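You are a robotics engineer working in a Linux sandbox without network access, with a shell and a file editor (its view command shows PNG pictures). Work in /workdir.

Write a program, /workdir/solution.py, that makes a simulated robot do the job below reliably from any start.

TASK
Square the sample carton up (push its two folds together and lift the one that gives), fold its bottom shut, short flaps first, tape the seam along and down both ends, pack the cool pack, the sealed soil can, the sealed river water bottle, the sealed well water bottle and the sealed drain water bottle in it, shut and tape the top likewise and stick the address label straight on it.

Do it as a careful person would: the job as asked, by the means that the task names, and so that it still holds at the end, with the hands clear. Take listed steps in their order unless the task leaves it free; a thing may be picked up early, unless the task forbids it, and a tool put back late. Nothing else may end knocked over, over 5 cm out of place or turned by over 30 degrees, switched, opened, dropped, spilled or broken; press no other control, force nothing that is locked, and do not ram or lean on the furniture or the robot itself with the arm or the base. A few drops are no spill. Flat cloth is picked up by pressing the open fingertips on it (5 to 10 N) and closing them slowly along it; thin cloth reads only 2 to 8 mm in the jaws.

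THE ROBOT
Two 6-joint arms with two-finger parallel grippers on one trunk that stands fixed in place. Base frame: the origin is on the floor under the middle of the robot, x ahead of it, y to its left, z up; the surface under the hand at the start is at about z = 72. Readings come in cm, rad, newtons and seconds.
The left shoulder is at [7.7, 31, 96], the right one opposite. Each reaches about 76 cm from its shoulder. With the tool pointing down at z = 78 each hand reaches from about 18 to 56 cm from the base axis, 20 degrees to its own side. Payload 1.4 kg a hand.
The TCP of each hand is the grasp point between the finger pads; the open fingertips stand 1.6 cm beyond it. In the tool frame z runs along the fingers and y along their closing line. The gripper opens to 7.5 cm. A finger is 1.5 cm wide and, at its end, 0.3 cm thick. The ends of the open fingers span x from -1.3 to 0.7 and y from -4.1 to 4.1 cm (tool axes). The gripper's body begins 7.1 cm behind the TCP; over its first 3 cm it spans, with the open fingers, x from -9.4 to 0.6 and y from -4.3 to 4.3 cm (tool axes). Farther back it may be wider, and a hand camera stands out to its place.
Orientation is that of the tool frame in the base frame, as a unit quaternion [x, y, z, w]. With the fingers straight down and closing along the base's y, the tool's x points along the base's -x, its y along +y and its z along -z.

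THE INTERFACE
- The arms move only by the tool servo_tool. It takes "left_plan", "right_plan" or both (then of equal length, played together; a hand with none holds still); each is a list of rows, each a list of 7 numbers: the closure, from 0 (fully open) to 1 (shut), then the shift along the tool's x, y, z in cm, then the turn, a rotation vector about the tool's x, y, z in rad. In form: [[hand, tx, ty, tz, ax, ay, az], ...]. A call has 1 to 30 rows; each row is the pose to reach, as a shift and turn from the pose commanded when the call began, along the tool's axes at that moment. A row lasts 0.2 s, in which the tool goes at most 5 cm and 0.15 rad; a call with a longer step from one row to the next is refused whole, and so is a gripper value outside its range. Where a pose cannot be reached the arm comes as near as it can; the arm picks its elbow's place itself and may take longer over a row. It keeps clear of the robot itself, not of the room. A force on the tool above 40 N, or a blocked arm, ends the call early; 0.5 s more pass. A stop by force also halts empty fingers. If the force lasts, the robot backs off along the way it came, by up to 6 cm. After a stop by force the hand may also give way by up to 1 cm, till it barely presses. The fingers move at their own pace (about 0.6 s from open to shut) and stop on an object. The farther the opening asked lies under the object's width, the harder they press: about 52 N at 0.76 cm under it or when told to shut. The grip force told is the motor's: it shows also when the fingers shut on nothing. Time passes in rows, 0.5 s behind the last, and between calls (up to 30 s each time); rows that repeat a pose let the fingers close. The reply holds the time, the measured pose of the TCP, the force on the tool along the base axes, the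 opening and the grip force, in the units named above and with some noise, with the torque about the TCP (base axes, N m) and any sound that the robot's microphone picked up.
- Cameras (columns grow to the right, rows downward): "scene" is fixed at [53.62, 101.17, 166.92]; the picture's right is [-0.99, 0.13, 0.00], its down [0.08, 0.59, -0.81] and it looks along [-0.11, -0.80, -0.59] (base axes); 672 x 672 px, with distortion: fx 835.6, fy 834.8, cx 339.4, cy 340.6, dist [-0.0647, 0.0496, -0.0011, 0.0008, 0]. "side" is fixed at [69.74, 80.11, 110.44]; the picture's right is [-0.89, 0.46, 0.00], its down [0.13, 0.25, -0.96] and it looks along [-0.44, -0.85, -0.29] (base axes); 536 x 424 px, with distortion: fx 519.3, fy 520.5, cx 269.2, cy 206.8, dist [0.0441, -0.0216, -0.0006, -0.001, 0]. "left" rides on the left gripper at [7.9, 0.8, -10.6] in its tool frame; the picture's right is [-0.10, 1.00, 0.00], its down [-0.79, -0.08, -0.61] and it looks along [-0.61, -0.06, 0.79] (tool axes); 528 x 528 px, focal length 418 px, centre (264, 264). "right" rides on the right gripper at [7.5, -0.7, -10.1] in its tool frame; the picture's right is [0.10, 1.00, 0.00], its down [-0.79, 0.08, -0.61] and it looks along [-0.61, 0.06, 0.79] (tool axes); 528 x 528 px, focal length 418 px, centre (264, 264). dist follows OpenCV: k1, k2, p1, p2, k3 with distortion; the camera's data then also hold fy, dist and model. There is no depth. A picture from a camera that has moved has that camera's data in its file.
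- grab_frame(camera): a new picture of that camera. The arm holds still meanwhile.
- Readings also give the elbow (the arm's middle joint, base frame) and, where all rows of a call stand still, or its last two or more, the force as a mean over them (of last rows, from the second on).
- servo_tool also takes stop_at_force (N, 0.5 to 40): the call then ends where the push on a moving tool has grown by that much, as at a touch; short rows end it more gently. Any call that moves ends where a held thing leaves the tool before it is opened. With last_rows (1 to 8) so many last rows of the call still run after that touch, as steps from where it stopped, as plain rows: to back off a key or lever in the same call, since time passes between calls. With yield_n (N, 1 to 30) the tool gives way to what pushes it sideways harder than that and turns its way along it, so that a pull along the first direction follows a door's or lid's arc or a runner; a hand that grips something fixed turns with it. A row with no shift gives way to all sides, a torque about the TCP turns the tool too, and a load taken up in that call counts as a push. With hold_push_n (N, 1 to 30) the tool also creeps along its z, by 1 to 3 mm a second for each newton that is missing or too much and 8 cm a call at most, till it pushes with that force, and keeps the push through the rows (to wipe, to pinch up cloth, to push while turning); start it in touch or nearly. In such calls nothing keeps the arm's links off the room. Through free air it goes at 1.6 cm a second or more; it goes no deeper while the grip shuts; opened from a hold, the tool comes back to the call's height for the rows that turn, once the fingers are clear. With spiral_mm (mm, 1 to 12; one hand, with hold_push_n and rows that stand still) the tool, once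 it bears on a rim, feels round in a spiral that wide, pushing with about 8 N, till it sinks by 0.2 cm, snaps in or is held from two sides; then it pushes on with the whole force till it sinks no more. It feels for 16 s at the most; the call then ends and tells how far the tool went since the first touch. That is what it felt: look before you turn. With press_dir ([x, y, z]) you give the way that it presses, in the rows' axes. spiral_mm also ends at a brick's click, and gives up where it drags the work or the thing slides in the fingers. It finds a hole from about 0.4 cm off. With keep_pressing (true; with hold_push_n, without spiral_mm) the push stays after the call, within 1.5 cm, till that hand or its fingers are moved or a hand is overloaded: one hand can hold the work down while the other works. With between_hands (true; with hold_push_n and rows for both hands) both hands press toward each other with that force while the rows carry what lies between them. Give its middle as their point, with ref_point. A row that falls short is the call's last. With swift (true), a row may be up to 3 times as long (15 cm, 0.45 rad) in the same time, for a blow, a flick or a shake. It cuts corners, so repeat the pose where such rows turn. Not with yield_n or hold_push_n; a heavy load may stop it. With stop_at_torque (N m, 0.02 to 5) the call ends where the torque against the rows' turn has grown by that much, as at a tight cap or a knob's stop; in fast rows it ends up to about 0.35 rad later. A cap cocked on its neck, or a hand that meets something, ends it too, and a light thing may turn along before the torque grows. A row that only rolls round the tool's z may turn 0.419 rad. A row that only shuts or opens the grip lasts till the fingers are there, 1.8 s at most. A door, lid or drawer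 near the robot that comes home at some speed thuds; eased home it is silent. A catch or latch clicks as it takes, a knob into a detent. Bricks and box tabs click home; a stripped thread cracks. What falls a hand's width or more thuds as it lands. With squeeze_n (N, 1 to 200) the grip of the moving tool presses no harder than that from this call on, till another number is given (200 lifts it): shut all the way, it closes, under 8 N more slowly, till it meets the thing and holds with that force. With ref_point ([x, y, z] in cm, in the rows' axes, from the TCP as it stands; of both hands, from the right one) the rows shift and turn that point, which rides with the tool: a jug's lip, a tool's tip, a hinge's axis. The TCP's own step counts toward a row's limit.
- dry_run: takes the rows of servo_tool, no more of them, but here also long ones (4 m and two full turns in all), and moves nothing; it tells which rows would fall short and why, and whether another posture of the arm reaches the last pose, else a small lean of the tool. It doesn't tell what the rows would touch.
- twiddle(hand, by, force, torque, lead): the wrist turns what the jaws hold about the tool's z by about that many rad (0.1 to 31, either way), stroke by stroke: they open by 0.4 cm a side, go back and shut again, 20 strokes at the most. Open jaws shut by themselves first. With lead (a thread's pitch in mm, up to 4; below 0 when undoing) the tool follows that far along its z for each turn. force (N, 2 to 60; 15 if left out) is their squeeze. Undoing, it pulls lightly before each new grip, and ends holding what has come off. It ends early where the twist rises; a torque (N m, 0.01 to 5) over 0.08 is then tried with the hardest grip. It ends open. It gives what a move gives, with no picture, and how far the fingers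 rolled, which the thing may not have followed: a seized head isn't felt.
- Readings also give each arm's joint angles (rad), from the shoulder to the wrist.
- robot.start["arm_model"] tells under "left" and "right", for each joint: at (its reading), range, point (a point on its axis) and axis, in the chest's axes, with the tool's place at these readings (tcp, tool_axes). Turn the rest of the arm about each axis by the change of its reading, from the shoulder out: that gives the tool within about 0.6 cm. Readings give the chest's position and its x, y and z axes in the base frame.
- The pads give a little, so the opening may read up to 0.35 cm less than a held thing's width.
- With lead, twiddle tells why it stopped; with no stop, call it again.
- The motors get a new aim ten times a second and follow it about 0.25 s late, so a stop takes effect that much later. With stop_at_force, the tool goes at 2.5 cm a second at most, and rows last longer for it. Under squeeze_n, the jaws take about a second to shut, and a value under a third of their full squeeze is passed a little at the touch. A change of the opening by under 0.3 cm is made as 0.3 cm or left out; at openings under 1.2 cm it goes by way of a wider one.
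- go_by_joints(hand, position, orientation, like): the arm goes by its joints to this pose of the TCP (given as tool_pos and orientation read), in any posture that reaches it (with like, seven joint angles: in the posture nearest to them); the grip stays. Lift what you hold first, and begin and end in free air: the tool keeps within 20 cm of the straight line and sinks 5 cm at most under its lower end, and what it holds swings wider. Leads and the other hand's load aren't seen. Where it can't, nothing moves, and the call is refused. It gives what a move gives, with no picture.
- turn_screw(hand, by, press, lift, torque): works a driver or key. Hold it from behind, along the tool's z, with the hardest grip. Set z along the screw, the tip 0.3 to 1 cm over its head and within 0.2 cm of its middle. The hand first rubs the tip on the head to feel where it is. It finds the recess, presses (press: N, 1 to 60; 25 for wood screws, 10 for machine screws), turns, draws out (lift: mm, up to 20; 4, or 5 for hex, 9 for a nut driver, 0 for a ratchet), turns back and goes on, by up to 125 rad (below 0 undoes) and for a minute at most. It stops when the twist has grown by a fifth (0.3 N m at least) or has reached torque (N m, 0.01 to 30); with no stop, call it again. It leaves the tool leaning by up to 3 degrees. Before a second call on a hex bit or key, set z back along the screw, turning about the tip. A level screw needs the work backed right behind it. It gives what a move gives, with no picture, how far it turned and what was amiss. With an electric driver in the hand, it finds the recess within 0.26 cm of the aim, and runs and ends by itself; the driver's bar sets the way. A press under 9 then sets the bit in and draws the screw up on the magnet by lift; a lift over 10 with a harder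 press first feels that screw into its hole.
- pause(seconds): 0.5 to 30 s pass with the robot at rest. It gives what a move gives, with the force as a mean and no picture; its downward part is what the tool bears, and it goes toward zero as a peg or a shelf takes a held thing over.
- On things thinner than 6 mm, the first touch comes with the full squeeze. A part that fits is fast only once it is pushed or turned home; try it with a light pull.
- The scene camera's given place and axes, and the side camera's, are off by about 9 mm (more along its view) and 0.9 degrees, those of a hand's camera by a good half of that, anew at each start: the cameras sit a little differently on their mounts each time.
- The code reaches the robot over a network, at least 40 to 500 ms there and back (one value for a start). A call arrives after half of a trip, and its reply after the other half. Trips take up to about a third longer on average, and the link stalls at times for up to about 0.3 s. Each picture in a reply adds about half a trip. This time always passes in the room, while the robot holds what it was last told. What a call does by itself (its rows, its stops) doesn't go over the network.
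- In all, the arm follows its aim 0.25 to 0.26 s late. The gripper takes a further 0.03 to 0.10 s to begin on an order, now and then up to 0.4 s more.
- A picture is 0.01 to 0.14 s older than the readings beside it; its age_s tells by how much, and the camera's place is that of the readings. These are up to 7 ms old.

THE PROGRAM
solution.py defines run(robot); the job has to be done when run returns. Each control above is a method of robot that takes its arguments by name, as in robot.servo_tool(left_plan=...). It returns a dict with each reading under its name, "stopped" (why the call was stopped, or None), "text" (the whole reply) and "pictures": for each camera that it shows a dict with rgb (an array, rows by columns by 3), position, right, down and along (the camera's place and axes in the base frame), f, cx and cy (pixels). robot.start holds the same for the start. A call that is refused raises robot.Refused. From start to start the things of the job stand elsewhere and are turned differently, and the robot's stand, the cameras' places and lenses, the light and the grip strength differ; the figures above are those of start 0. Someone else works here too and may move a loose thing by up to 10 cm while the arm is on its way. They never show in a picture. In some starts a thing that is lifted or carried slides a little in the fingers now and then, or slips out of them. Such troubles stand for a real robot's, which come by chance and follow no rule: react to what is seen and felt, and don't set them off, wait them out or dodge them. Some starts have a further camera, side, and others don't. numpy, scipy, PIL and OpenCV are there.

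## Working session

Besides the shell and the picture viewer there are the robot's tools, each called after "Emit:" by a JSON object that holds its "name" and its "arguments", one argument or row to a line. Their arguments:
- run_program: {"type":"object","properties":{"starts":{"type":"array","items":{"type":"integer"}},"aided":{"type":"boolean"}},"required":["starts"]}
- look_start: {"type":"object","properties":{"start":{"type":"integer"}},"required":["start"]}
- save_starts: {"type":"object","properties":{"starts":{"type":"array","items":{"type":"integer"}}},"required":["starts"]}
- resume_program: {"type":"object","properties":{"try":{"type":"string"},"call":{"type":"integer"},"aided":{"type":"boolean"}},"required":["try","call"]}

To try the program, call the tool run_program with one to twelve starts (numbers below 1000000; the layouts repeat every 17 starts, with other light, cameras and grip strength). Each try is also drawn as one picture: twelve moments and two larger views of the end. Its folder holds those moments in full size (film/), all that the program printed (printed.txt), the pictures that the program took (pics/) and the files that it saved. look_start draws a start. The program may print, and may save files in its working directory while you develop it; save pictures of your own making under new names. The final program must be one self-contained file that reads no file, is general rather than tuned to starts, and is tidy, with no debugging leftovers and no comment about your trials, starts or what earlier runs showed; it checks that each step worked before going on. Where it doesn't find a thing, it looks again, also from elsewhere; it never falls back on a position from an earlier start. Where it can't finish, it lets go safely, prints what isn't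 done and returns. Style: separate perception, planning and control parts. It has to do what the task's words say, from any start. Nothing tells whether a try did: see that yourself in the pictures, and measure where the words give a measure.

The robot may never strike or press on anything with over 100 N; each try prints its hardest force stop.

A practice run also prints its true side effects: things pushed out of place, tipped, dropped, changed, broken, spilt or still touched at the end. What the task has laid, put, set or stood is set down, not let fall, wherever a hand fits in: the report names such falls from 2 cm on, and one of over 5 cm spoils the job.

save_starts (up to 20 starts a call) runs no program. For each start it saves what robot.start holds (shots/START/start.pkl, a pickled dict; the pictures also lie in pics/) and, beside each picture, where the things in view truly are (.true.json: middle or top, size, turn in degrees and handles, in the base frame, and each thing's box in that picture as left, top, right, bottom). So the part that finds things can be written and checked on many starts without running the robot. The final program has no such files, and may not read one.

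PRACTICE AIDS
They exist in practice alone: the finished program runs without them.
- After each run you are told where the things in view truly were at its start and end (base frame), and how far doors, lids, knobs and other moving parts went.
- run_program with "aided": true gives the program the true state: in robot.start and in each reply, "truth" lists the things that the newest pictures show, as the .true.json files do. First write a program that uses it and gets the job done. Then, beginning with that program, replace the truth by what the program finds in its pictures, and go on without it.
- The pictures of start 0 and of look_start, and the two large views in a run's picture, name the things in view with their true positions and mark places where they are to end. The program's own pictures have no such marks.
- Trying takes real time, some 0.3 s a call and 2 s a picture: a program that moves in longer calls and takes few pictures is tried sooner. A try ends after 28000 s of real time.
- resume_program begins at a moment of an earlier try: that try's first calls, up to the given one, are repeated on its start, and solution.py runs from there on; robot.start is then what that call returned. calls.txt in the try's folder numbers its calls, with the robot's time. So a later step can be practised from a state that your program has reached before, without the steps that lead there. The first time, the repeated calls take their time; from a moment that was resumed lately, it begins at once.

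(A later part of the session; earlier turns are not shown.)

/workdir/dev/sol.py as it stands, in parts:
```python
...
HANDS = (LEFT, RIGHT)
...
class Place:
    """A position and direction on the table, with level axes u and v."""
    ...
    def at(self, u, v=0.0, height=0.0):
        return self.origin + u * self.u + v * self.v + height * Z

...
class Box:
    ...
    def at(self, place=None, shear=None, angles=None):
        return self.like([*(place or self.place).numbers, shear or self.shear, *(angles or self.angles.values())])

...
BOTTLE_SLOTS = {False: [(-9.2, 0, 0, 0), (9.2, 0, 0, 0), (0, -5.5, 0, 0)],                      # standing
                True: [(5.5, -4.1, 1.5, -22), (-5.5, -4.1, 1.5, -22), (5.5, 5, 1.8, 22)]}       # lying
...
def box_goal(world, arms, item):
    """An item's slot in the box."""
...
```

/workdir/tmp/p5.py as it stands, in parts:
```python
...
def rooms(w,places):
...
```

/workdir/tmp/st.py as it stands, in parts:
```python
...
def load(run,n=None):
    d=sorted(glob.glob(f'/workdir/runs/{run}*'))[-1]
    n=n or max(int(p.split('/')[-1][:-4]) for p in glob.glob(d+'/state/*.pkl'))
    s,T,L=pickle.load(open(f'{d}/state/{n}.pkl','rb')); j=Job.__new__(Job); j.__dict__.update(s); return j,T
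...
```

```bash
cd /workdir; cat src/e_planning.py src/h_items.py src/k_items.py | grep -v '^\s*$'
```

```text
# =====================================================================================================
# Planning
# =====================================================================================================
PARKED = np.array([-0.6, 0.0, 1.35, 1.1, 1.57, 0.0])
RANDOM = np.random.default_rng(1)
PAST_TIP = np.flatnonzero(FROM_TIP > 2.4)                           # spheres that must never touch the work
TAPER = np.clip(FROM_TIP / 10, 0.3, 1)[PAST_TIP]                    # near the tips less room will do
JOINT_SWEEP = np.array([45, 45, 38, 24, 18, 10.0])                  # cm that the hand goes for one rad
class World:
    """Everything on the table, as last seen."""
    def __init__(self):
        self.table = self.gun_home = None
        self.label_waiting = True
        self.leaflet, self.feeder, self.gun, self.flat = Leaflet(), make_feeder(), make_gun(), make_flat_carton()
        self.carton = self.flat                 # a Box, once it is open
        self.bottles = [Bottle(f'{water} water bottle', colour)
                        for water, colour in (('river', BLUE), ('well', GREEN), ('drain', RED))]
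        self.items, self.packed = [make_cool_pack(), make_can()] + self.bottles, []
    def things(self):
        return [self.leaflet, self.feeder, self.gun, self.carton] + self.items
    def loose(self):
        """The things that somebody might move, and that are still needed."""
        return [self.gun] + [self.feeder] * self.label_waiting + self.items
    def in_box(self, item):
        box = self.carton
        return (box is not self.flat and not box.on_flaps and not box.lying
                and np.all(np.abs(box.place.local(item.place.origin)[:2]) < (HALF_LENGTH - 1, HALF_WIDTH - 1)))
    def fixtures(self):
        """The obstacles that have to stay where they are."""
        return self.solids(self.carton, *self.items)
    def solids(self, *without):
        """All obstacles but these things. Until the leaflet is found, all space at its height is one."""
        if self.leaflet.place is None:
            return [Solid([60, 0, TABLE_Z], [200, 200, Leaflet.HEIGHT + 1])]
        return self.table.surroundings() + [solid for thing in self.things() if thing.place is not None
                                            and thing not in without for solid in thing.solids()]
def room_left(arm, q, gap, solids, other=None, held=(), work=()):
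    """How much room (cm) an arm has in these postures; only the fingertips may touch the table.
    `other` holds the other arm's spheres, `held` those of a load in the tool frame; `work` is a bar to the arm alone.
    """
    spheres = arm.spheres(q, gap)
    room = [trunk_clearance(spheres) - 1.5, clearance(spheres, RADII, solids),
            clearance(spheres[..., len(HAND):, :], RADII[len(HAND):], work) + 2,
            ((spheres[..., PAST_TIP, 2] - RADII[PAST_TIP] - TABLE_Z) / TAPER).min(-1)]
    if other is not None:
        room.append(separation(spheres, WIDE_RADII, *other))
    if len(held):
        pos, rot = arm.pose(q)
        load = pos[..., None, :] + held[:, :3] @ np.swapaxes(rot, -1, -2)
        links = slice(len(HAND) + 4, None)
        room += [clearance(load, held[:, 3], [*solids, *TRUNK, *SHOULDERS]),
                 (load[..., 2] - held[:, 3] - TABLE_Z).min(-1),
                 separation(load, held[:, 3], spheres[..., links, :], RADII[links])]
        if other is not None:
            room.append(separation(load, held[:, 3], *other))
    return np.min(room, 0)
def room_at_work(pos, rot, gap, work):
    """How much room a hand has at solids that only its fingertips may touch."""
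    own = PAST_TIP < len(HAND)
    spheres, radii = hand_spheres(pos, rot, gap)[..., PAST_TIP[own], :], RADII[PAST_TIP[own]]
    return np.min([((solid.distance(spheres) - radii) / TAPER[own]).min(-1) for solid in work], 0)
def ease(arm, pos, rot, gap, solids, **conditions):
    """Like room_left, for poses of the tool; nearness to the joints' limits counts as lack of room."""
    q, leeway = arm.solve(pos, rot)
    room, gap = np.array(20 * leeway), np.broadcast_to(gap, leeway.shape).ravel()
    able = np.flatnonzero(leeway > 0)
    for batch in np.array_split(able, 1 + len(able) // 800) if len(able) else ():
        room.flat[batch] = np.minimum(room.flat[batch],
                                      room_left(arm, q.reshape(-1, 6)[batch], gap[batch], solids, **conditions))
    return room
def plan_route(arm, start, goal, room, wanted=3.0):
    """Postures from start to goal between which `room` (a function of postures) stays ample."""
    ends = np.array([start, goal])
    end_room = np.minimum(room(ends), wanted) - 0.4
    def slack(q):
        away = (np.abs(q[..., None, :] - ends) * JOINT_SWEEP).max(-1)
        outward = arm.chain(q)[0][..., 4, :] - arm.base
        radial = (outward * heading(np.degrees(arm.sign * q[..., 0]))).sum(-1)
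        return np.minimum(room(q) - np.minimum(wanted, (end_room + 0.1 * away).min(-1)), radial - 5)
    def free(a, b):
        line = np.linspace(a, b, 3 + int(norm((b - a) * JOINT_SWEEP) / 1.5))
        return slack(line[::6]).min() > 0 and slack(line).min() > 0
    if free(start, goal):
        return [start, goal]
    nodes = [ends]
    for pos, rot in zip(*arm.pose(ends)):
        shifts = grid((0, 4, 9, 16), (0, 4, 9, 16))[1:] @ [Z, -rot[:, 2]]
        q, leeway = arm.solve(pos + shifts, rot)
        nodes.append(q[leeway > 0.02])
    for spread in (0.15, 0.3, 0.6):
        nodes.append(start + RANDOM.uniform(-0.2, 1.2, (90, 1)) * (goal - start) + RANDOM.normal(0, spread, (90, 6))
                     - spread * np.array([0, 0.8, 0.3, 0, 0, 0]))
    nodes = np.vstack(nodes)
    nodes = nodes[((slack(nodes) > 0) & (arm.leeway(nodes) > 0.05)) | (np.arange(len(nodes)) < 2)]
    cost, checked = norm((nodes[:, None] - nodes) * JOINT_SWEEP) + 6, set()
    cost[0, 1] = cost[1, 0] = np.inf
    for _ in range(700):
        before = dijkstra(cost, indices=1, return_predecessors=True)[1]
        if before[0] < 0:
            break
        route = [0]
        while route[-1] != 1:
            route.append(before[route[-1]])
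        for a, b in zip(route, route[1:]):
            if (a, b) not in checked and not free(nodes[a], nodes[b]):
                cost[a, b] = cost[b, a] = np.inf
                break
            checked.add((a, b))
        else:
            return list(nodes[route])
    if wanted > 1.6:
        return plan_route(arm, start, goal, room, wanted / 2)
    raise Setback('no free way for the arm')
# ---- views
def in_sight(eyes, points, solids):
    """Whether no solid stands between each eye (n, 3) and each point (m, 3)."""
    shares = np.linspace(0.05, 0.9, 18)[:, None]
    lines = eyes[:, None, None] + shares * (points[:, None] - eyes[:, None, None])
    return clearance(lines, 0.0, [*solids, *TRUNK, *SHOULDERS]) > 0.6
def image_points(arm, mount, q, points):
    """Where points (m, 3) fall in a hand's camera: x / z, y / z and z, for each posture."""
    pos, rot = arm.pose(q)
    seen = (points - (pos + rot @ mount[0])[:, None]) @ (rot @ mount[1])
    return np.concatenate([seen[..., :2] / np.maximum(seen[..., 2:], 1), seen[..., 2:]], -1)
def sample_views(arm, mount, points, distances, solids, other, count=3000, lowest=35):
    """Free postures whose camera looks at one of the points, and which of the points each one sees."""
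    rise = np.degrees(np.arcsin(RANDOM.uniform(sin(lowest), 1, count)))
    axes = aim(RANDOM.uniform(0, 360, count), rise, RANDOM.uniform(0, 360, count))
    eye = RANDOM.choice(points, count) - RANDOM.uniform(*distances, (count, 1)) * axes[..., 2]
    rot = axes @ spin(0, -0.22) @ mount[1].T
    pos = eye - rot @ mount[0]
    free = ease(arm, pos, rot, FULL_GAP, solids, other=other) > 3.5
    q = arm.solve(pos[free], rot[free])[0]
    x, y, depth = np.moveaxis(image_points(arm, mount, q, points), -1, 0)
    framed = (depth > 10) & (np.abs(x) < 0.54) & (y > -0.54) & (y < np.where(np.abs(x) < 0.17, 0.2, -0.15))
    return q, framed, eye[free]
def calibration_views(arm, mount, landmarks, solids, other, count):
    """Postures whose views of the landmarks tell the most about the joints' offsets."""
    q, seen, eyes = sample_views(arm, mount, landmarks, (22, 48), solids, other)
    seen &= in_sight(eyes, landmarks, solids)
    base = image_points(arm, mount, q, landmarks)
    changes = [image_points(arm, mount, q + step, landmarks) for step in np.diag(OFFSET_SPREAD)]
    changes += [image_points(arm, mount, q, landmarks + shift) for shift in (X, Y)]
    slopes = (np.stack(changes, -1) - base[..., None])[:, :, :2] * (300 * seen[..., None, None])
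    news, known, chosen = np.einsum('nmia,nmib->nab', slopes, slopes), np.eye(8), []
    for _ in range(min(count, len(q))):
        best = np.trace(np.linalg.inv(known + news)[:, :6, :6] * np.outer(*[OFFSET_SPREAD * JOINT_SWEEP] * 2),
                        axis1=1, axis2=2).argmin()
        chosen.append(q[best])
        known, news[best] = known + news[best], 0
    return sorted(chosen, key=lambda posture: posture[5])
# ---- carrying the items
DIPS = np.array([90, 100, 110, 80, 72, 64, 56, 48, 40, 31, 22])
HEADS = np.arange(0, 360, 20)
GRIP_SLACK = 1.8                         # how much wider than an item the fingers open
EXTRA_CARRY = 0.6                        # the room (cm) that one more carry is worth
HOVER = 4, 5                             # how far the hand waits over an item, and back along the fingers
UPRIGHT = np.eye(3)
# In the box: u, v, height, and a lean toward the robot that keeps the wrist off the far flap.
SLOTS = {'cool pack': (0, 0.8, 0.2, 8), 'soil can': (0, 0.4, 2.5, 3)}
BOTTLE_SLOTS = {False: [(-9.2, 0, 0, 0), (9.2, 0, 0, 0), (0, -5.5, 0, 0)],                      # standing
                True: [(5.5, -4.1, 1.5, -22), (-5.5, -4.1, 1.5, -22), (5.5, 5, 1.8, 22)]}       # lying
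def at_item(item, foot, head, dip, lean=UPRIGHT):
    """The open hand at an item, over this point of its foot."""
    return Target.tip(foot + (item.grip_height + PAD[2]) * lean[:, 2], lean @ aim(head, dip), item.width + GRIP_SLACK, PAD)
def item_load(item, grip):
    points = item.place.world(grid((-item.reach, 0, item.reach), (0,), np.linspace(0.3, 0.8, 2) * item.height))
    return Load(item.weight, in_hand(grip, points.mean(0)), as_spheres(in_hand(grip, points), item.width / 2))
def rate_grips(arms, hand, item, feet, heads, solids, work=(), able=True, lean=UPRIGHT, shift=0.0):
    """The room for a hand at an item and over it, for each foot point, heading and dip."""
    heads = np.asarray(heads, float)
    rot = lean @ aim(heads[:, None], DIPS)
    pos = np.asarray(feet)[:, None, None] + (item.grip_height + PAD[2]) * lean[:, 2] - rot @ PAD
    pos += shift * heading(heads)[:, None]
    rot, room = np.broadcast_to(rot, pos.shape + (3,)), np.where(able, 2.5, -9.0) + 0 * pos[..., 0]
    other = arms[OTHER[hand]].spheres(PARKED, FULL_GAP)[::4], RADII[::4] + 4
    for lift, back in ((0, 0), (4, 0), (8, 0), (19, 0)) if work else ((0, 0), HOVER, (9, 0)):
        able = room > -1
        poses = pos[able] + lift * Z - back * rot[able][..., 2], rot[able], item.width + (1.2 if work else GRIP_SLACK)
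        room[able] = np.minimum(room[able], ease(arms[hand], *poses, solids, other=other, work=work))
        if work:
            room[able] = np.minimum(room[able], 1 + room_at_work(*poses, work))
    return room - np.abs(DIPS - 90) / 150
class Goal:
    """Where an item may be set down: foot points, headings, and each hand's room for them at each dip."""
    def __init__(self, feet, heads, rooms, in_box=False, lean=UPRIGHT):
        self.feet, self.heads, self.rooms, self.in_box, self.lean = feet, heads, rooms, in_box, lean
def table_goal(world, arms, item, zone, near, solids=()):
    """Spots on the table that are clear of a zone, the better the nearer to a point."""
    feet = grid(np.arange(18, 74, 2), np.arange(-50, 60, 2), [TABLE_Z])
    feet, radius = feet[world.table.inset(feet) > 3], item.width / 2 + 0.4
    points = feet[:, None, None] + heading(HEADS)[:, None] * np.unique([-item.reach, 0, item.reach])[:, None]
    solids, low = [*world.solids(item), *solids], zone[zone[:, 2] - zone[:, 3] < TABLE_Z + item.height + 1.8]
    free = (world.table.inset(points).min(-1) > radius + 1) & (clearance(points + Z, radius, solids) > 1.8)
    for index in np.flatnonzero(free.any(1)) if len(low) else ():
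        free[index] &= separation(points[index, ..., :2], np.full(points.shape[2], radius), low[:, :2], low[:, 3]) > 2
    order = [index for index in norm(feet - near).argsort() if free[index].any()]
    order = order[:120:2] + order[120::6]
    detour = norm(feet[order] - near)[:, None, None] / 60
    rooms = {hand: np.min([rate_grips(arms, hand, item, feet[order], HEADS, solids, able=free[order, :, None], shift=shift)
                           for shift in {0, -item.reach}], 0) - detour for hand in HANDS}
    return Goal(feet[order], HEADS, rooms)
def box_goal(world, arms, item):
    """An item's slot in the box."""
    u, v, height, lean = SLOTS.get(item.name) or BOTTLE_SLOTS[item.lying][
        sum(other.lying == item.lying for other in world.packed if other in world.bottles)]
    box = world.carton
    feet, heads = [box.place.at(u, v, BOARD * 2 + height)], box.place.yaw + np.arange(0, 360, 180 if item.period else 15)
    work, lean = box.panels() + [solid for other in world.packed for solid in other.solids()], turn(box.place.u, lean)
    rooms = {hand: rate_grips(arms, hand, item, feet, heads, world.solids(item, box), work, DIPS > 70, lean) for hand in HANDS}
    return Goal(feet, heads, rooms, True, lean)
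class Carry:
    """How a hand takes an item and sets it down: at the same dip, so that the item stays upright."""
    def __init__(self, item, hand, dip, shift, pick_head, foot, set_head, lean):
        self.item, self.hand, self.dip, self.shift = item, hand, dip, shift
        self.pick_head, self.pick_yaw, self.foot, self.set_head, self.lean = pick_head, item.place.yaw, foot, set_head, lean
        self.merit, self.final = 0.0, True
    def pick(self):
        item = self.item
        head = self.pick_head + (wrap(item.place.yaw - self.pick_yaw, item.period) if item.period else 0)
        return at_item(item, item.place.origin + self.shift * heading(head), head, self.dip)
    def setting(self):
        return at_item(self.item, self.foot + self.shift * heading(self.set_head), self.set_head, self.dip, self.lean)
    def sweep(self, arms):
        """The spheres of the arm while it takes the item."""
        pick, arm = self.pick(), arms[self.hand]
        centres = arm.spheres(arm.solve(pick.pos + np.outer((0, 4), Z), pick.rot)[0], pick.gap).reshape(-1, 3)
        return np.c_[centres, np.resize(RADII, len(centres))]
    def blockers(self, world, arms):
        return [other for other in world.items
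                if other is not self.item and room_for(self.sweep(arms), other.solids()) < 0.6]
def plan_carry(world, arms, item, goal, pinned):
    """The best single carry to a goal. Other items may have to give way first, but not the pinned ones."""
    best, fixed = None, world.solids(item, *(other for other in world.items if other not in pinned))
    takes = grid((0,), HEADS) if not item.period else grid(
        (0,) if goal.in_box else (0, -item.reach), item.place.yaw + np.array([0, 180]))
    for hand in HANDS if len(goal.feet) else ():
        sets = goal.rooms[hand].reshape(-1, len(DIPS))
        for shift, head in takes:
            at = [item.place.origin + shift * heading(head)], [head]
            bare, amid = (rate_grips(arms, hand, item, *at, solids)[0, 0] for solids in (fixed, world.solids(item)))
            for dip in np.flatnonzero(np.minimum(bare, sets.max(0)) > -0.8):
                foot, turn_to = np.unravel_index(sets[:, dip].argmax(), goal.rooms[hand].shape[:2])
                carry = Carry(item, hand, DIPS[dip], shift, head, goal.feet[foot], goal.heads[turn_to], goal.lean)
                count = len(carry.blockers(world, arms))
                rooms = np.array([(bare if count else amid)[dip], sets[:, dip].max()])
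                carry.merit = 0.8 * rooms.min() + 0.1 * rooms.sum() + shift / 12 - 1.3 * EXTRA_CARRY * count
                if not best or carry.merit > best.merit:
                    best = carry
    return best
def plan_bringing(world, arms, item, goal, pinned=()):
    """The next carry that brings an item to a goal: at once, or to a spot where it can be taken better."""
    if not any(np.any(rooms > -0.8) for rooms in goal.rooms.values()):
        return None
    direct, ends = plan_carry(world, arms, item, goal, pinned), {hand: goal.rooms[hand].max((0, 1)) for hand in HANDS}
    if direct and direct.merit > np.max(list(ends.values())) - EXTRA_CARRY:
        return direct
    spots = table_goal(world, arms, item, NO_SPHERES, (item.place.origin + world.carton.place.at(-20, -15)) / 2)
    onward = np.max([np.minimum(spots.rooms[hand], ends[hand]) for hand in HANDS], (0, 3), initial=-9)
    onward = np.maximum(onward, np.minimum(spots.rooms[LEFT][..., 0], 0))
    onward = np.maximum(onward, np.roll(onward, len(HEADS) // 2, 1)) if item.period else onward.max(1, keepdims=True)
    spots.rooms = {hand: np.minimum(rooms, onward[..., None]) + 0.1 * (rooms - 2) for hand, rooms in spots.rooms.items()}
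    relay = plan_carry(world, arms, item, spots, pinned)
    if not relay or (direct and direct.merit > relay.merit - EXTRA_CARRY):
        return direct
    relay.final = False
    return relay
class Packer(Worker):
    """Moving the items about."""
    carry = None                         # the one that was begun last
    def take_item(self, carry):
        """Pick an item up. Returns False if it no longer stands where the carry was planned for."""
        hands, item, hand, self.carry = self.hands, carry.item, carry.hand, carry
        self.park(OTHER[hand])
        self.travel(hand, carry.pick().raised(HOVER[0]).backed(HOVER[1]))
        place = sight(item, self.eyes.take(hand)) or self.confirm(item, hand)
        moved, item.place = place.distance(item.place), place
        if moved > 2:
            return False
        grip = carry.pick()
        hands.descend(hand, grip.raised(HOVER[0] / 2).backed(HOVER[1] / 2), grip)
        if item.grip_height > 3:
            hands.settle(hand, within=0.4)
        hands.grip(hand, 0)
        if not -0.7 < hands.gap(hand) - item.width < 1.1:
            raise Setback(f'the {item.name} is not in the fingers')
        hands.loads[hand] = item_load(item, grip)
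        hands.move(1.5, **{hand: grip.raised(9).opened(0)})
        return True
    def set_item(self, carry, in_box):
        hands, item, hand, end = self.hands, carry.item, carry.hand, carry.setting().opened(0)
        inward = (self.world.carton.place.origin - carry.foot) * [0.14, 0.14, 0]
        way = [end.raised(19).shifted(inward), end.raised(10).shifted(inward), end.raised(5)] if in_box else [end.raised(9)]
        self.travel(hand, way[0], without=(item,))
        hands.move(**{hand: way + [end.raised(1.2)]})
        hands.settle(hand)
        if hands.gap(hand) < item.width - 0.8:
            raise Setback(f'the {item.name} has slipped out')
        if hands.lag(hand)[2] > 1.2 and not in_box:
            raise Setback(f'something is under the {item.name}')
        hands.move(CREEP, **{hand: end.raised(0 if in_box else -0.4)})
        hands.loads[hand] = Load()
        item.place = Place(*carry.foot[:2], carry.set_head + carry.pick_yaw - carry.pick_head)
        item.place.origin[2] = carry.foot[2]
        gap = item.width + (1.2 if in_box else GRIP_SLACK)
        hands.move(**{hand: end})
        hands.grip(hand, gap)
        away = way[::-1] if in_box else [end.raised(HOVER[0]).backed(HOVER[1])]
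        hands.move(2.5, **{hand: [target.opened(gap) for target in away]})
    def regain(self, carry):
        """After a setback: put the item back if it is still held, and find it again."""
        hands, item, hand = self.hands, carry.item, carry.hand
        if hands.loads[hand].weight and hands.gap(hand) > item.width - 0.8:
            self.withdraw(hand)
            self.travel(hand, carry.pick().opened(0).raised(9), without=(item,))
            hands.move(**{hand: carry.pick().opened(0).raised(1.2)})
            hands.move(CREEP, **{hand: carry.pick().opened(0)})
        if hands.loads[hand].weight:
            hands.loads[hand] = Load()
            item.place = Place(*hands.pose(hand).pos[:2], item.place.yaw)
        hands.grip(hand, item.width + GRIP_SLACK)
        hands.move(**{hand: hands.targets[hand].raised(max(0, TABLE_Z + 12 - hands.targets[hand].pos[2]))})
        if not self.world.in_box(item):
            self.find(item)
    def bring(self, item, goal_for, zone=NO_SPHERES, pinned=()):
        """Bring an item to a goal, by way of another spot if need be; items in the way are moved first."""
        world = self.world
        for _ in range(8):
            if world.in_box(item):
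                return
            self.check_things()
            goal = goal_for(item)
            carry = plan_bringing(world, self.arms, item, goal, pinned)
            if carry is None:
                break
            blockers = carry.blockers(world, self.arms)
            if blockers and len(pinned) < 2:
                self.put_aside(blockers[0], np.vstack([zone, carry.sweep(self.arms)]), (*pinned, item))
                continue
            try:
                if self.take_item(carry):
                    self.set_item(carry, goal.in_box and carry.final)
                    if carry.final:
                        return
            except Setback as setback:
                print(f'Trying again: {setback}')
                self.regain(carry)
        raise Setback(f'no way to move the {item.name}')
    def put_aside(self, item, zone, pinned=()):
        box = Box(self.work, 90).upright().solids()
        self.bring(item, lambda _: table_goal(self.world, self.arms, item, zone, item.place.origin, box), zone, pinned)
    def clear(self, zone):
        """Move all items out of the spheres that the work needs."""
        for _ in range(8):
            for item in in_the_way(self.world, zone)[:1]:
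                self.put_aside(item, zone)
    def pack(self):
        world = self.world
        while world.items:
            item = world.items[0]
            self.bring(item, lambda _: box_goal(world, self.arms, item))
            world.packed.append(world.items.pop(0))
        self.park(*HANDS)
        self.find_box(1, 6)
```

```bash
cd /workdir; cat tmp/ly.py; cat tmp/plan.py; cat tmp/p6.py; cat tmp/st.py
```

```text
from st import *
j,T=load('135_start38'); w=j.world; b=w.items[0]
for yaw in (-38,-45,-60):
  w.carton.place=Place(44,-18,yaw)
  for o,(v,h) in zip(w.packed,((.8,0),(.4,2.4))): o.place=Place(*w.carton.place.at(0,v)[:2],yaw); o.place.origin[2]+=.72+h
  for k in range(3):
    S=BOTTLE_SLOTS[True]; g=box_goal(w,j.arms,b); print(yaw,S[0],{h:g.rooms[h].max().round(1) for h in HANDS},end=' '); S.append(S.pop(0))
  print()
c=plan_bringing(w,j.arms,b,box_goal(w,j.arms,b)); print(c.hand,c.dip,c.shift,c.final,c.merit)
import sys,glob,pickle,time; sys.path.insert(0,'/workdir/dev')
from sol import *
np.set_printoptions(precision=1,suppress=True,linewidth=220)
short=lambda n:n.replace('sample ','').replace('sealed ','').replace('red ','').replace('carton leaflet','leaflet')
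ARMS={h:Arm(h) for h in HANDS}
def world_of(n):
    T={short(k):v for k,v in pickle.load(open(glob.glob(f'/workdir/runs/05[23]_start{n}/data.pkl')[0],'rb'))[2].items()}; w=World()
    for t in w.things():
        if t.name in T: t.place=Place(*T[t.name]['centre'][:2],T[t.name]['yaw'])
    tb=Place(*w.gun.place.origin[:2],round((w.gun.place.yaw-10)/45)*45).moved(8.35,35); w.table=Table(tb,np.array([32,55])); w.leaflet.place=tb.moved(20.1,-25.4,-90)
    return w
def why(h,t,solids=(),work=(),other=None,held=None,tag=''):
    arm=ARMS[h]; q,lee=arm.solve(t.pos,t.rot); S=arm.spheres(q,t.gap); o,r=S[PAST_TIP],RADII[PAST_TIP]; d={'ik':20*lee,'trunk':trunk_clearance(S)-1.5,'table':((o[:,2]-r-72)/TAPER).min()}
    if len(solids): d['solids']=clearance(S,RADII,solids)
    if len(work):
        m=np.array([(s.distance(o)-r)/TAPER for s in work]); i,k=np.unravel_index(m.argmin(),m.shape); k=PAST_TIP[k]; d[f'work{i}@{HAND[k,:3] if k<len(HAND) else k}']=m.min()
    if other is not None: d['other']=separation(S,RADII,*other)
    d['all']=room_left(arm,q,t.gap,solids,other,() if held is None else held)
    print('   ',tag,{k:round(float(v),1) for k,v in d.items() if v<3},np.degrees(q).round())
from plan import *
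from p5 import rooms
for a in sys.argv[1:]:
    n,push=map(float,(a+':0').split(':')[:2]); n=int(n)
    w=world_of(n); w.gun_home=w.gun.place; arm=ARMS[RIGHT]; w.leaflet.place=w.leaflet.place.moved(-1,-.3)
    try: w.gun.place=plan_gun_shift(w,arm,*staging_places(w,arm))[1][-1]
    except Exception as e: print('nogun',end=' ')
    P=w.feeder.place; w.feeder.place=P.moved(push*np.sign((P.origin-[38,-14,72])@P.u)); w.items=[]
    t0=time.time()
    try:
        F,W,zone=plan_layout(w,ARMS); L=Box(F.moved(DRIFT),TUBE_SHEAR,True); H=plan_holding(w,ARMS,W); r=plan_raising(ARMS,L,H[0],w.fixtures()); R=rooms(w,[W]); K=sorted(R,key=lambda k:R[k][0])[:3]
        w.carton=Box(W,90).upright(); w.carton.angles=dict.fromkeys(SIDES,90.); lab=plan_labelling(w,ARMS)
        print(a,'t%.0f'%(time.time()-t0),'W',W.numbers,*['%s %.1f'%(k,R[k][0]) for k in K],'| F',F.moved(8).numbers,[(m.rate(ARMS[m.hand],F,w.fixtures())[0][0],round(m.rate(ARMS[m.hand],F,w.fixtures())[1][0],1).item()) for m in (STOP_FOLD,LIFT_FOLD)],'up %.1f'%r[0],'lab %.1f'%lab[1],flush=True)
    except Setback as e: print(a,e,flush=True)
import sys,pickle,glob,time; sys.path.insert(0,'/workdir/dev')
import sol
from sol import *
from plan import why
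np.set_printoptions(precision=1,suppress=True,linewidth=220)
def load(run,n=None):
    d=sorted(glob.glob(f'/workdir/runs/{run}*'))[-1]
    n=n or max(int(p.split('/')[-1][:-4]) for p in glob.glob(d+'/state/*.pkl'))
    s,T,L=pickle.load(open(f'{d}/state/{n}.pkl','rb')); j=Job.__new__(Job); j.__dict__.update(s); return j,T
import json
def picture(j,path,posture=None):
    d=json.load(open(path[:-4]+'.json')); d['rgb']=cv2.imread(path)[...,::-1]; name=path[:-4].split('_')[-1]
    class R:
        Refused=Exception
        def grab_frame(s,camera): return {'pictures':{camera:d},'text':''}
    j.hands.robot=R(); return j.eyes.take(name)
import os
def frames(run):
    run=sorted(glob.glob('/workdir/runs/'+run+'*'))[-1]
    calls=[int(l.split()[0]) for l in open(run+'/calls.txt') if 'grab_frame' in l]
    fs=[f for f in sorted(glob.glob(run+'/pics/*.png'),key=lambda f:int(os.path.basename(f).split('_')[0])) if '/000_' not in f]
    return dict(zip(calls[len(calls)-len(fs):],fs))
def proj(p,P):
    px=p.project(P); return px[0] if isinstance(px,tuple) else px
```

```bash
cd /workdir; cat src/g_gun.py src/n_tape.py | grep -v '^\s*$'
```

```text
# ---- shifting the tape gun
WORK_AREA = np.array([45, -8, TABLE_Z])
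def room_at_gun(arm, hold, places, solids, lifts=(0, 6), **conditions):
    """The room for the hand that holds the gun at these places, and over them."""
    rots = np.array([place.rot for place in places])
    pos = np.array([place.origin for place in places]) + rots @ (hold.pos + GUN_MID * Z)
    return np.min([ease(arm, pos + lift * Z, rots @ hold.rot, hold.gap, solids, **conditions) for lift in lifts], 0)
def room_to_lift(arm, places, solids):
    """The room for taking the gun as it is held for taping."""
    return np.minimum(room_at_gun(arm, GUN_GRIP, places, solids, (0,)),
                      room_at_gun(arm, GUN_GRIP, places, solids, (4, 9, 14), held=HELD_GUN.spheres))
def gun_spheres(places):
    return np.array([place.world(GUN_SPHERES[:, :3] + GUN_MID * Z) for place in places])
def gun_fits(world, places):
    """Whether the gun may lie at these places: on the table, and no nearer to anything than it is."""
    rooms = clearance(gun_spheres([world.gun.place, *places]), GUN_SPHERES[:, 3], world.solids(world.gun))
    plate = np.array([place.world([[-3, -2, 0], [-3, 2, 0], [12, -4, 0], [4, 4, 0]]) for place in places])
    return (rooms[1:] > min(1.8, rooms[0] - 0.2)) & (world.table.inset(plate).min(-1) > 0)
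def off_work(places):
    return norm(gun_spheres(places) - WORK_AREA).min(-1)
def misplacement(place, home):
    """1 where a thing begins to be out of place."""
    return max(place.distance(home) / 5, abs(wrap(place.yaw - home.yaw)) / 30)
def places_about(place, reach, step, turns):
    shifts = np.arange(-reach, reach + 1, step)
    return [place.moved(*change) for change in grid(shifts, shifts, turns)]
def plan_gun_shift(world, arm, goals, merits):
    """The hold and the places through which to slide the gun to the best of the goals.
    Where no single hold goes all the way, the path ends at a place from which another one does.
    """
    start, solids, order = world.gun.place, world.solids(world.gun), np.argsort(-merits)[:150]
    paths = [[start.toward(goals[index], share) for share in np.linspace(0, 1, 5)] for index in order]
    stops = [place for path in paths for place in path]
    merits = np.where(gun_fits(world, stops).reshape(-1, 5).all(1), merits[order], -np.inf)
    rooms = np.array([room_at_gun(arm, hold, stops, solids).reshape(-1, 5) for hold in GUN_HOLDS])
    onward = np.minimum.accumulate(rooms[..., ::-1], -1)[..., ::-1].max(0)
    rooms = np.minimum(np.minimum.accumulate(rooms, -1), onward)
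    total = np.where(rooms > -0.8, merits[:, None] + np.minimum(rooms, 2) - [np.inf, 1.8, 1.7, 1.6, 0], -np.inf)
    total -= np.linspace(0, 0.4, len(GUN_HOLDS))[:, None, None]
    if total.max() == -np.inf:
        raise Setback('no way to shift the tape gun')
    hold, path, last = np.unravel_index(total.argmax(), total.shape)
    return GUN_HOLDS[hold], paths[path][:last + 1]
def staging_places(world, arm):
    """Places near its own, and off the work area, where the gun can be taken for taping; and their merits."""
    places = places_about(world.gun_home, 18, 2, np.arange(-75, 76, 7.5))
    places = [place for place, fits in zip(places, gun_fits(world, places)) if fits]
    rooms = room_to_lift(arm, places, world.solids(world.gun))
    places, rooms = [place for place, room in zip(places, rooms) if room > 1], rooms[rooms > 1]
    if not places:
        return None
    misplaced = np.array([misplacement(place, world.gun_home) for place in places])
    return places, np.minimum(rooms, 2.6) + np.minimum(off_work(places), 30) / 4 - misplaced
class Taper(Folder):
    """Handling the tape gun, and taping a seam."""
    WALL_FORCE, TOP_FORCE = 6.0, 7.5
    SILENCE = 2.7                        # tape that is being laid is heard at least once in so many cm
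    line = steer = 0.0                   # where the roller is to run, across the seam, and the aim that keeps it there
    heard_at = None                      # where the roller was when the tape was last heard
    taped = False                        # a whole strip is laid, and not yet inspected
    def grasp_gun(self, hold):
        hands, gun = self.hands, self.world.gun
        self.travel(RIGHT, on_gun(gun.place, hold).raised(6.5))
        gun.place = self.confirm(gun, RIGHT)
        grip = on_gun(gun.place, hold)
        hands.descend(RIGHT, grip.raised(4), grip)
        hands.grip(RIGHT, 0)
        if abs(hold.gap - 2.2 - hands.gap(RIGHT)) > 0.5:
            raise Setback('the tape gun is not in the fingers')
        return grip.opened(0)
    def release_gun(self, hold, place):
        self.world.gun.place = place
        self.hands.grip(RIGHT, hold.gap)
        self.hands.move(1.5, right=on_gun(place, hold).raised(7))
    def shift_gun(self, goals, merits):
        hold, path = plan_gun_shift(self.world, self.arms[RIGHT], goals, merits)
        self.grasp_gun(hold)
        self.hands.move(0.8, 3, right=[on_gun(place, hold).opened(0) for place in path])
        self.release_gun(hold, path[-1])
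        self.find(self.world.gun, [RIGHT])
    def stage_gun(self):
        """Slide the gun to where the hand can take it as taping needs it. Returns whether it lies there."""
        world, arm = self.world, self.arms[RIGHT]
        self.find(world.gun, [RIGHT])
        world.gun_home = world.gun_home or world.gun.place
        for attempt in range(4):
            ready = room_to_lift(arm, [world.gun.place], world.solids(world.gun))[0] > 0.6
            if ready and (attempt or self.work or off_work([world.gun.place]) > 24):
                return True
            goals = staging_places(world, arm)
            if not goals:
                break
            self.shift_gun(*goals)
        return False
    def return_gun(self):
        """Slide the gun back to its own place."""
        world = self.world
        self.find(world.gun, [RIGHT])
        goals = places_about(world.gun_home, 2, 1, np.arange(-12, 13, 6))
        for limit in (0.45, 0.65, 0.75):
            if misplacement(world.gun.place, world.gun_home) > limit:
                self.shift_gun(goals, -3 * np.array([misplacement(goal, world.gun_home) for goal in goals]))
        if misplacement(world.gun.place, world.gun_home) > 0.9:
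            raise Setback('the tape gun is not back in its place')
    def take_gun(self):
        grip = self.grasp_gun(GUN_GRIP)
        self.hands.loads[RIGHT] = HELD_GUN
        self.hands.move(1.0, right=[grip.raised(height) for height in (0.5, 13)])
    def holds_gun(self):
        return self.hands.loads[RIGHT].weight == HELD_GUN.weight
    def lose_gun(self):
        """The gun has slipped out: expect it under the place where it was."""
        pose = self.hands.pose(RIGHT)
        self.world.gun.place = Place(*pose.point(in_hand(GUN_GRIP, ZERO))[:2], bearing((pose.rot @ GUN_GRIP.rot.T)[:, 0]))
        self.hands.loads[RIGHT] = Load()
    def lay_gun(self):
        hands, place = self.hands, self.world.gun.place
        grip = on_gun(place, GUN_GRIP).opened(0)
        self.travel(RIGHT, grip.raised(13), without=(self.world.gun,))
        hands.move(1.2, right=grip.raised(2.5))
        hands.move(CREEP, right=[grip, grip.raised(-0.3).pushing(-HELD_GUN.weight * Z, at=HELD_GUN.centre)])
        hands.loads[RIGHT] = Load()
        hands.targets[RIGHT] = hands.targets[RIGHT].slack()
        self.release_gun(GUN_GRIP, place)
    def roll(self, *stops, speed=0.45):
        """Lead the roller through (u, height, force) stops, steering it along its line. Returns its true u and height."""
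        hands, box = self.hands, self.world.carton
        hands.sounds = ''
        hands.move(speed, 2.5, right=[roller_at(box, *stop).shifted((self.line + self.steer) * box.place.v) for stop in stops])
        u, v, height = box.place.local(hands.pose(RIGHT).point(HELD_ROLLER)) - box.top * Z
        off = np.hypot(u - stops[-1][0], height - stops[-1][1])
        if abs(v - self.line) > 3 or off > 4.5:
            raise Setback('the roller has left the seam')
        self.steer += (0.7 if off < 2 else 0.3) * (self.line - v)
        if hands.heard('rip'):
            self.heard_at = np.array([u, height])
        return u, height
    def seek(self, first, *stops):
        """The tape takes only close to the seam: go over some stops again, further aside each time, till it is heard."""
        line = self.line
        for aside in (1.1, -1.1, 2.2, -2.2):
            self.line = line + aside
            self.roll(first)
            self.heard_at = None
            for stop in stops:
                reached = self.roll(stop)
            if self.heard_at is not None:
                return reached
        raise Setback('the tape does not take')
    def lay(self, stops):
        """Roll the strip on through stops, listening to it. Returns the roller's last u and height."""
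        for index, stop in enumerate(stops):
            reached = self.roll(stop)
            if index > 1 and norm(reached - self.heard_at) > self.SILENCE:
                reached = self.seek(*stops[max(0, index - 3):index + 1])
            if self.hands.heard('snap'):
                raise Setback('the tape has torn')
        return reached
    def roll_up_right_end(self):
        """Start the strip on the right wall and bring it over the edge. Returns the roller's place on the top."""
        push, self.line, self.steer, self.heard_at = -self.WALL_FORCE * X, 0.0, 0.0, None
        off, on = (ROLLER_U + 1, -TAPE_DOWN, ZERO), (ROLLER_U, -TAPE_DOWN, push)
        self.roll(off)
        wall, _ = self.roll((ROLLER_U, -TAPE_DOWN, ZERO), on, speed=CREEP)
        if abs(wall - ROLLER_U) > 2:
            raise Setback('the carton gave way to the roller')
        if self.heard_at is None:
            self.seek(off, on, on)
        self.lay([(wall, height, push) for height in np.linspace(-TAPE_DOWN + 0.4, -1, 3)])
        self.roll((wall, -0.2, push / 2))
        for height in np.arange(0.8, 3.5, 0.5):
            if self.roll((wall, height, push / 2.5))[0] < wall - 1.5:
                return self.roll((wall - 2.2, height, ZERO), (wall - 2.2, ROLLER_RADIUS, -self.TOP_FORCE * Z))
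        raise Setback('the roller did not get over the edge')
    def roll_down_left_end(self, top):
        """Bring the strip over the left edge and down the wall, and tip the gun till its blade cuts."""
        push, level = self.WALL_FORCE * X, top - ROLLER_RADIUS
        for u in np.arange(-END_U + 1, -END_U - 4, -0.6):
            if self.roll((u, top, -self.WALL_FORCE * Z))[1] < top - 0.7:
                break
        self.roll((-ROLLER_U - 0.4, level - 2.3, ZERO))
        wall, _ = self.roll((-ROLLER_U, level - 2.3, push), speed=CREEP)
        if self.hands.heard('snap'):
            raise Setback('the tape has torn')
        wall, _ = self.lay([(wall, level - depth, push) for depth in np.linspace(2, TAPE_DOWN - 0.4, 3)])
        end, sounds = level - TAPE_DOWN, ''
        for lean in np.arange(END_LEAN, CUT_LEAN - 7, -4):
            self.roll((wall, end, push, lean))
            sounds += self.hands.sounds
            if sounds.rfind('snap') > sounds.rfind('rip'):
                return self.roll((wall, end, ZERO, lean), (wall - 3, end, ZERO, lean), speed=1)
        raise Setback('the tape was not cut')
    def tape_seam(self):
        """With the flaps held shut: run the tape up the right end, along the seam and down the left end."""
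        hands, box, press = self.hands, self.world.carton, -self.TOP_FORCE * Z
        holder = hands.targets[LEFT].slack()
        above, pin = self.way(PIN_DOWN, box, other=taping_spheres(self.arms[RIGHT], box))
        self.travel(RIGHT, roller_at(box, ROLLER_U + 4, -TAPE_DOWN), without=(self.world.gun,))
        edge, top = self.roll_up_right_end()
        self.lay([(u, top, press - 0.7 * X) for u in np.linspace(edge - 1, HANDOVER_U, 5)])
        self.roll((HANDOVER_U, top, 1.3 * press))
        hands.move(1.2, left=[holder, holder.raised(4), above, pin.raised(1.5)])
        hands.move(CREEP, left=[pin, pin.pushing(-3 * Z)])
        if hands.lag(LEFT)[2] < -1.2:
            raise Setback('the carton is not under the finger')
        hands.bear_down(LEFT, hold_force(box))
        _, top = self.lay([(u, top, press) for u in np.linspace(HANDOVER_U, -END_U + 2, 11)])
        self.roll_down_left_end(top)
        hands.move(1.2, left=[pin, above, above.raised(5)])
        self.park(LEFT)
        hands.move(1.5, right=hands.targets[RIGHT].raised(TAPE_DOWN + 5))
    def looks_shut(self, *hands):
        shut = self.world.carton = self.world.carton.at(angles=[90] * 4)
        box = self.find_box(2, 4, hands, or_else=shut.sprung())
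        if min(box.angles[FAR_SIDE], box.angles[NEAR_SIDE]) > 76:
            self.world.carton = box.at(angles=[90] * 4)
        return self.world.carton is not box
    def seal(self):
        """Shut the long flaps and tape them; then see that they stay shut by themselves."""
        if not self.taped:
            if not self.stage_gun():
                raise Setback('the tape gun cannot be taken')
            self.shut_longs()
            if not self.looks_shut(RIGHT):
                raise Setback('a long flap has slipped from under the fingers')
            self.take_gun()
            self.tape_seam()
            self.taped = True
            self.lay_gun()
        self.park(*HANDS)
        shut, self.taped = self.looks_shut(*HANDS), False
        if not shut:
            raise Setback('the tape does not hold')
```

```bash
cd /workdir/tmp; sed -i 's/F.moved(DRIFT)/F.moved(*DRIFT)/' p6.py; cat > ly.py <<'EOF'
from st import *
j,T=load('135_start38'); w=j.world; b=w.items[0]
res={}
for yaw in (-38,-45,-60):
  w.carton.place=Place(44,-18,yaw)
  for o,(v,h) in zip(w.packed,((.8,0),(.4,2.4))): o.place=Place(*w.carton.place.at(0,v)[:2],yaw); o.place.origin[2]+=.72+h
  for S in [(u,v,h,l) for u in (-5.5,5.5) for v in (-4.1,4.9) for h in (1.8,2.6) for l in np.array([5,10,15,20])*np.sign(v)]:
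    BOTTLE_SLOTS[True][0]=S; g=box_goal(w,j.arms,b); res.setdefault(S,[]).append(max(g.rooms[h].max() for h in HANDS))
for S,r in res.items(): print(np.array(S),np.array(r))
EOF
python3 ly.py
```

```text
[-5.5 -4.1  1.8 -5. ] [-1.1 -1.1 -1.1]
[ -5.5  -4.1   1.8 -10. ] [-0.2 -0.2 -0.2]
[ -5.5  -4.1   1.8 -15. ] [ 0.7  0.3 -1.1]
[ -5.5  -4.1   1.8 -20. ] [-0.5 -0.7 -1.1]
[-5.5 -4.1  2.6 -5. ] [-1.1 -1.1 -1.1]
[ -5.5  -4.1   2.6 -10. ] [-0.2 -0.2 -0.4]
[ -5.5  -4.1   2.6 -15. ] [ 0.6 -0.  -1.1]
[ -5.5  -4.1   2.6 -20. ] [-0.7 -0.7 -1. ]
[-5.5  4.9  1.8  5. ] [-1.7 -1.7 -1.7]
[-5.5  4.9  1.8 10. ] [-0.9 -0.9 -0.9]
[-5.5  4.9  1.8 15. ] [0. 0. 0.]
[-5.5  4.9  1.8 20. ] [1. 1. 1.]
[-5.5  4.9  2.6  5. ] [-1.7 -1.7 -1.7]
[-5.5  4.9  2.6 10. ] [-1. -1. -1.]
[-5.5  4.9  2.6 15. ] [0. 0. 0.]
[-5.5  4.9  2.6 20. ] [0.9 0.9 0.9]
[ 5.5 -4.1  1.8 -5. ] [-1.1 -1.1 -1.1]
[  5.5  -4.1   1.8 -10. ] [-0.5 -0.3 -0.2]
[  5.5  -4.1   1.8 -15. ] [-0.5 -0.5 -1.2]
[  5.5  -4.1   1.8 -20. ] [-1.1 -1.2 -1.2]
[ 5.5 -4.1  2.6 -5. ] [-1.2 -1.2 -1.2]
[  5.5  -4.1   2.6 -10. ] [-0.6 -0.5 -0.6]
[  5.5  -4.1   2.6 -15. ] [-0.6 -0.6 -1.1]
[  5.5  -4.1   2.6 -20. ] [-1.1 -1.1 -1. ]
[5.5 4.9 1.8 5. ] [-1.7 -1.7 -1.7]
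[ 5.5  4.9  1.8 10. ] [-0.9 -0.9 -0.9]
[ 5.5  4.9  1.8 15. ] [-0.5 -0.2  0. ]
[ 5.5  4.9  1.8 20. ] [-0.5 -0.5  0.7]
[5.5 4.9 2.6 5. ] [-1.7 -1.7 -1.7]
[ 5.5  4.9  2.6 10. ] [-1. -1. -1.]
[ 5.5  4.9  2.6 15. ] [-0.6 -0.1  0. ]
[ 5.5  4.9  2.6 20. ] [-0.6 -0.2  0.7]
```

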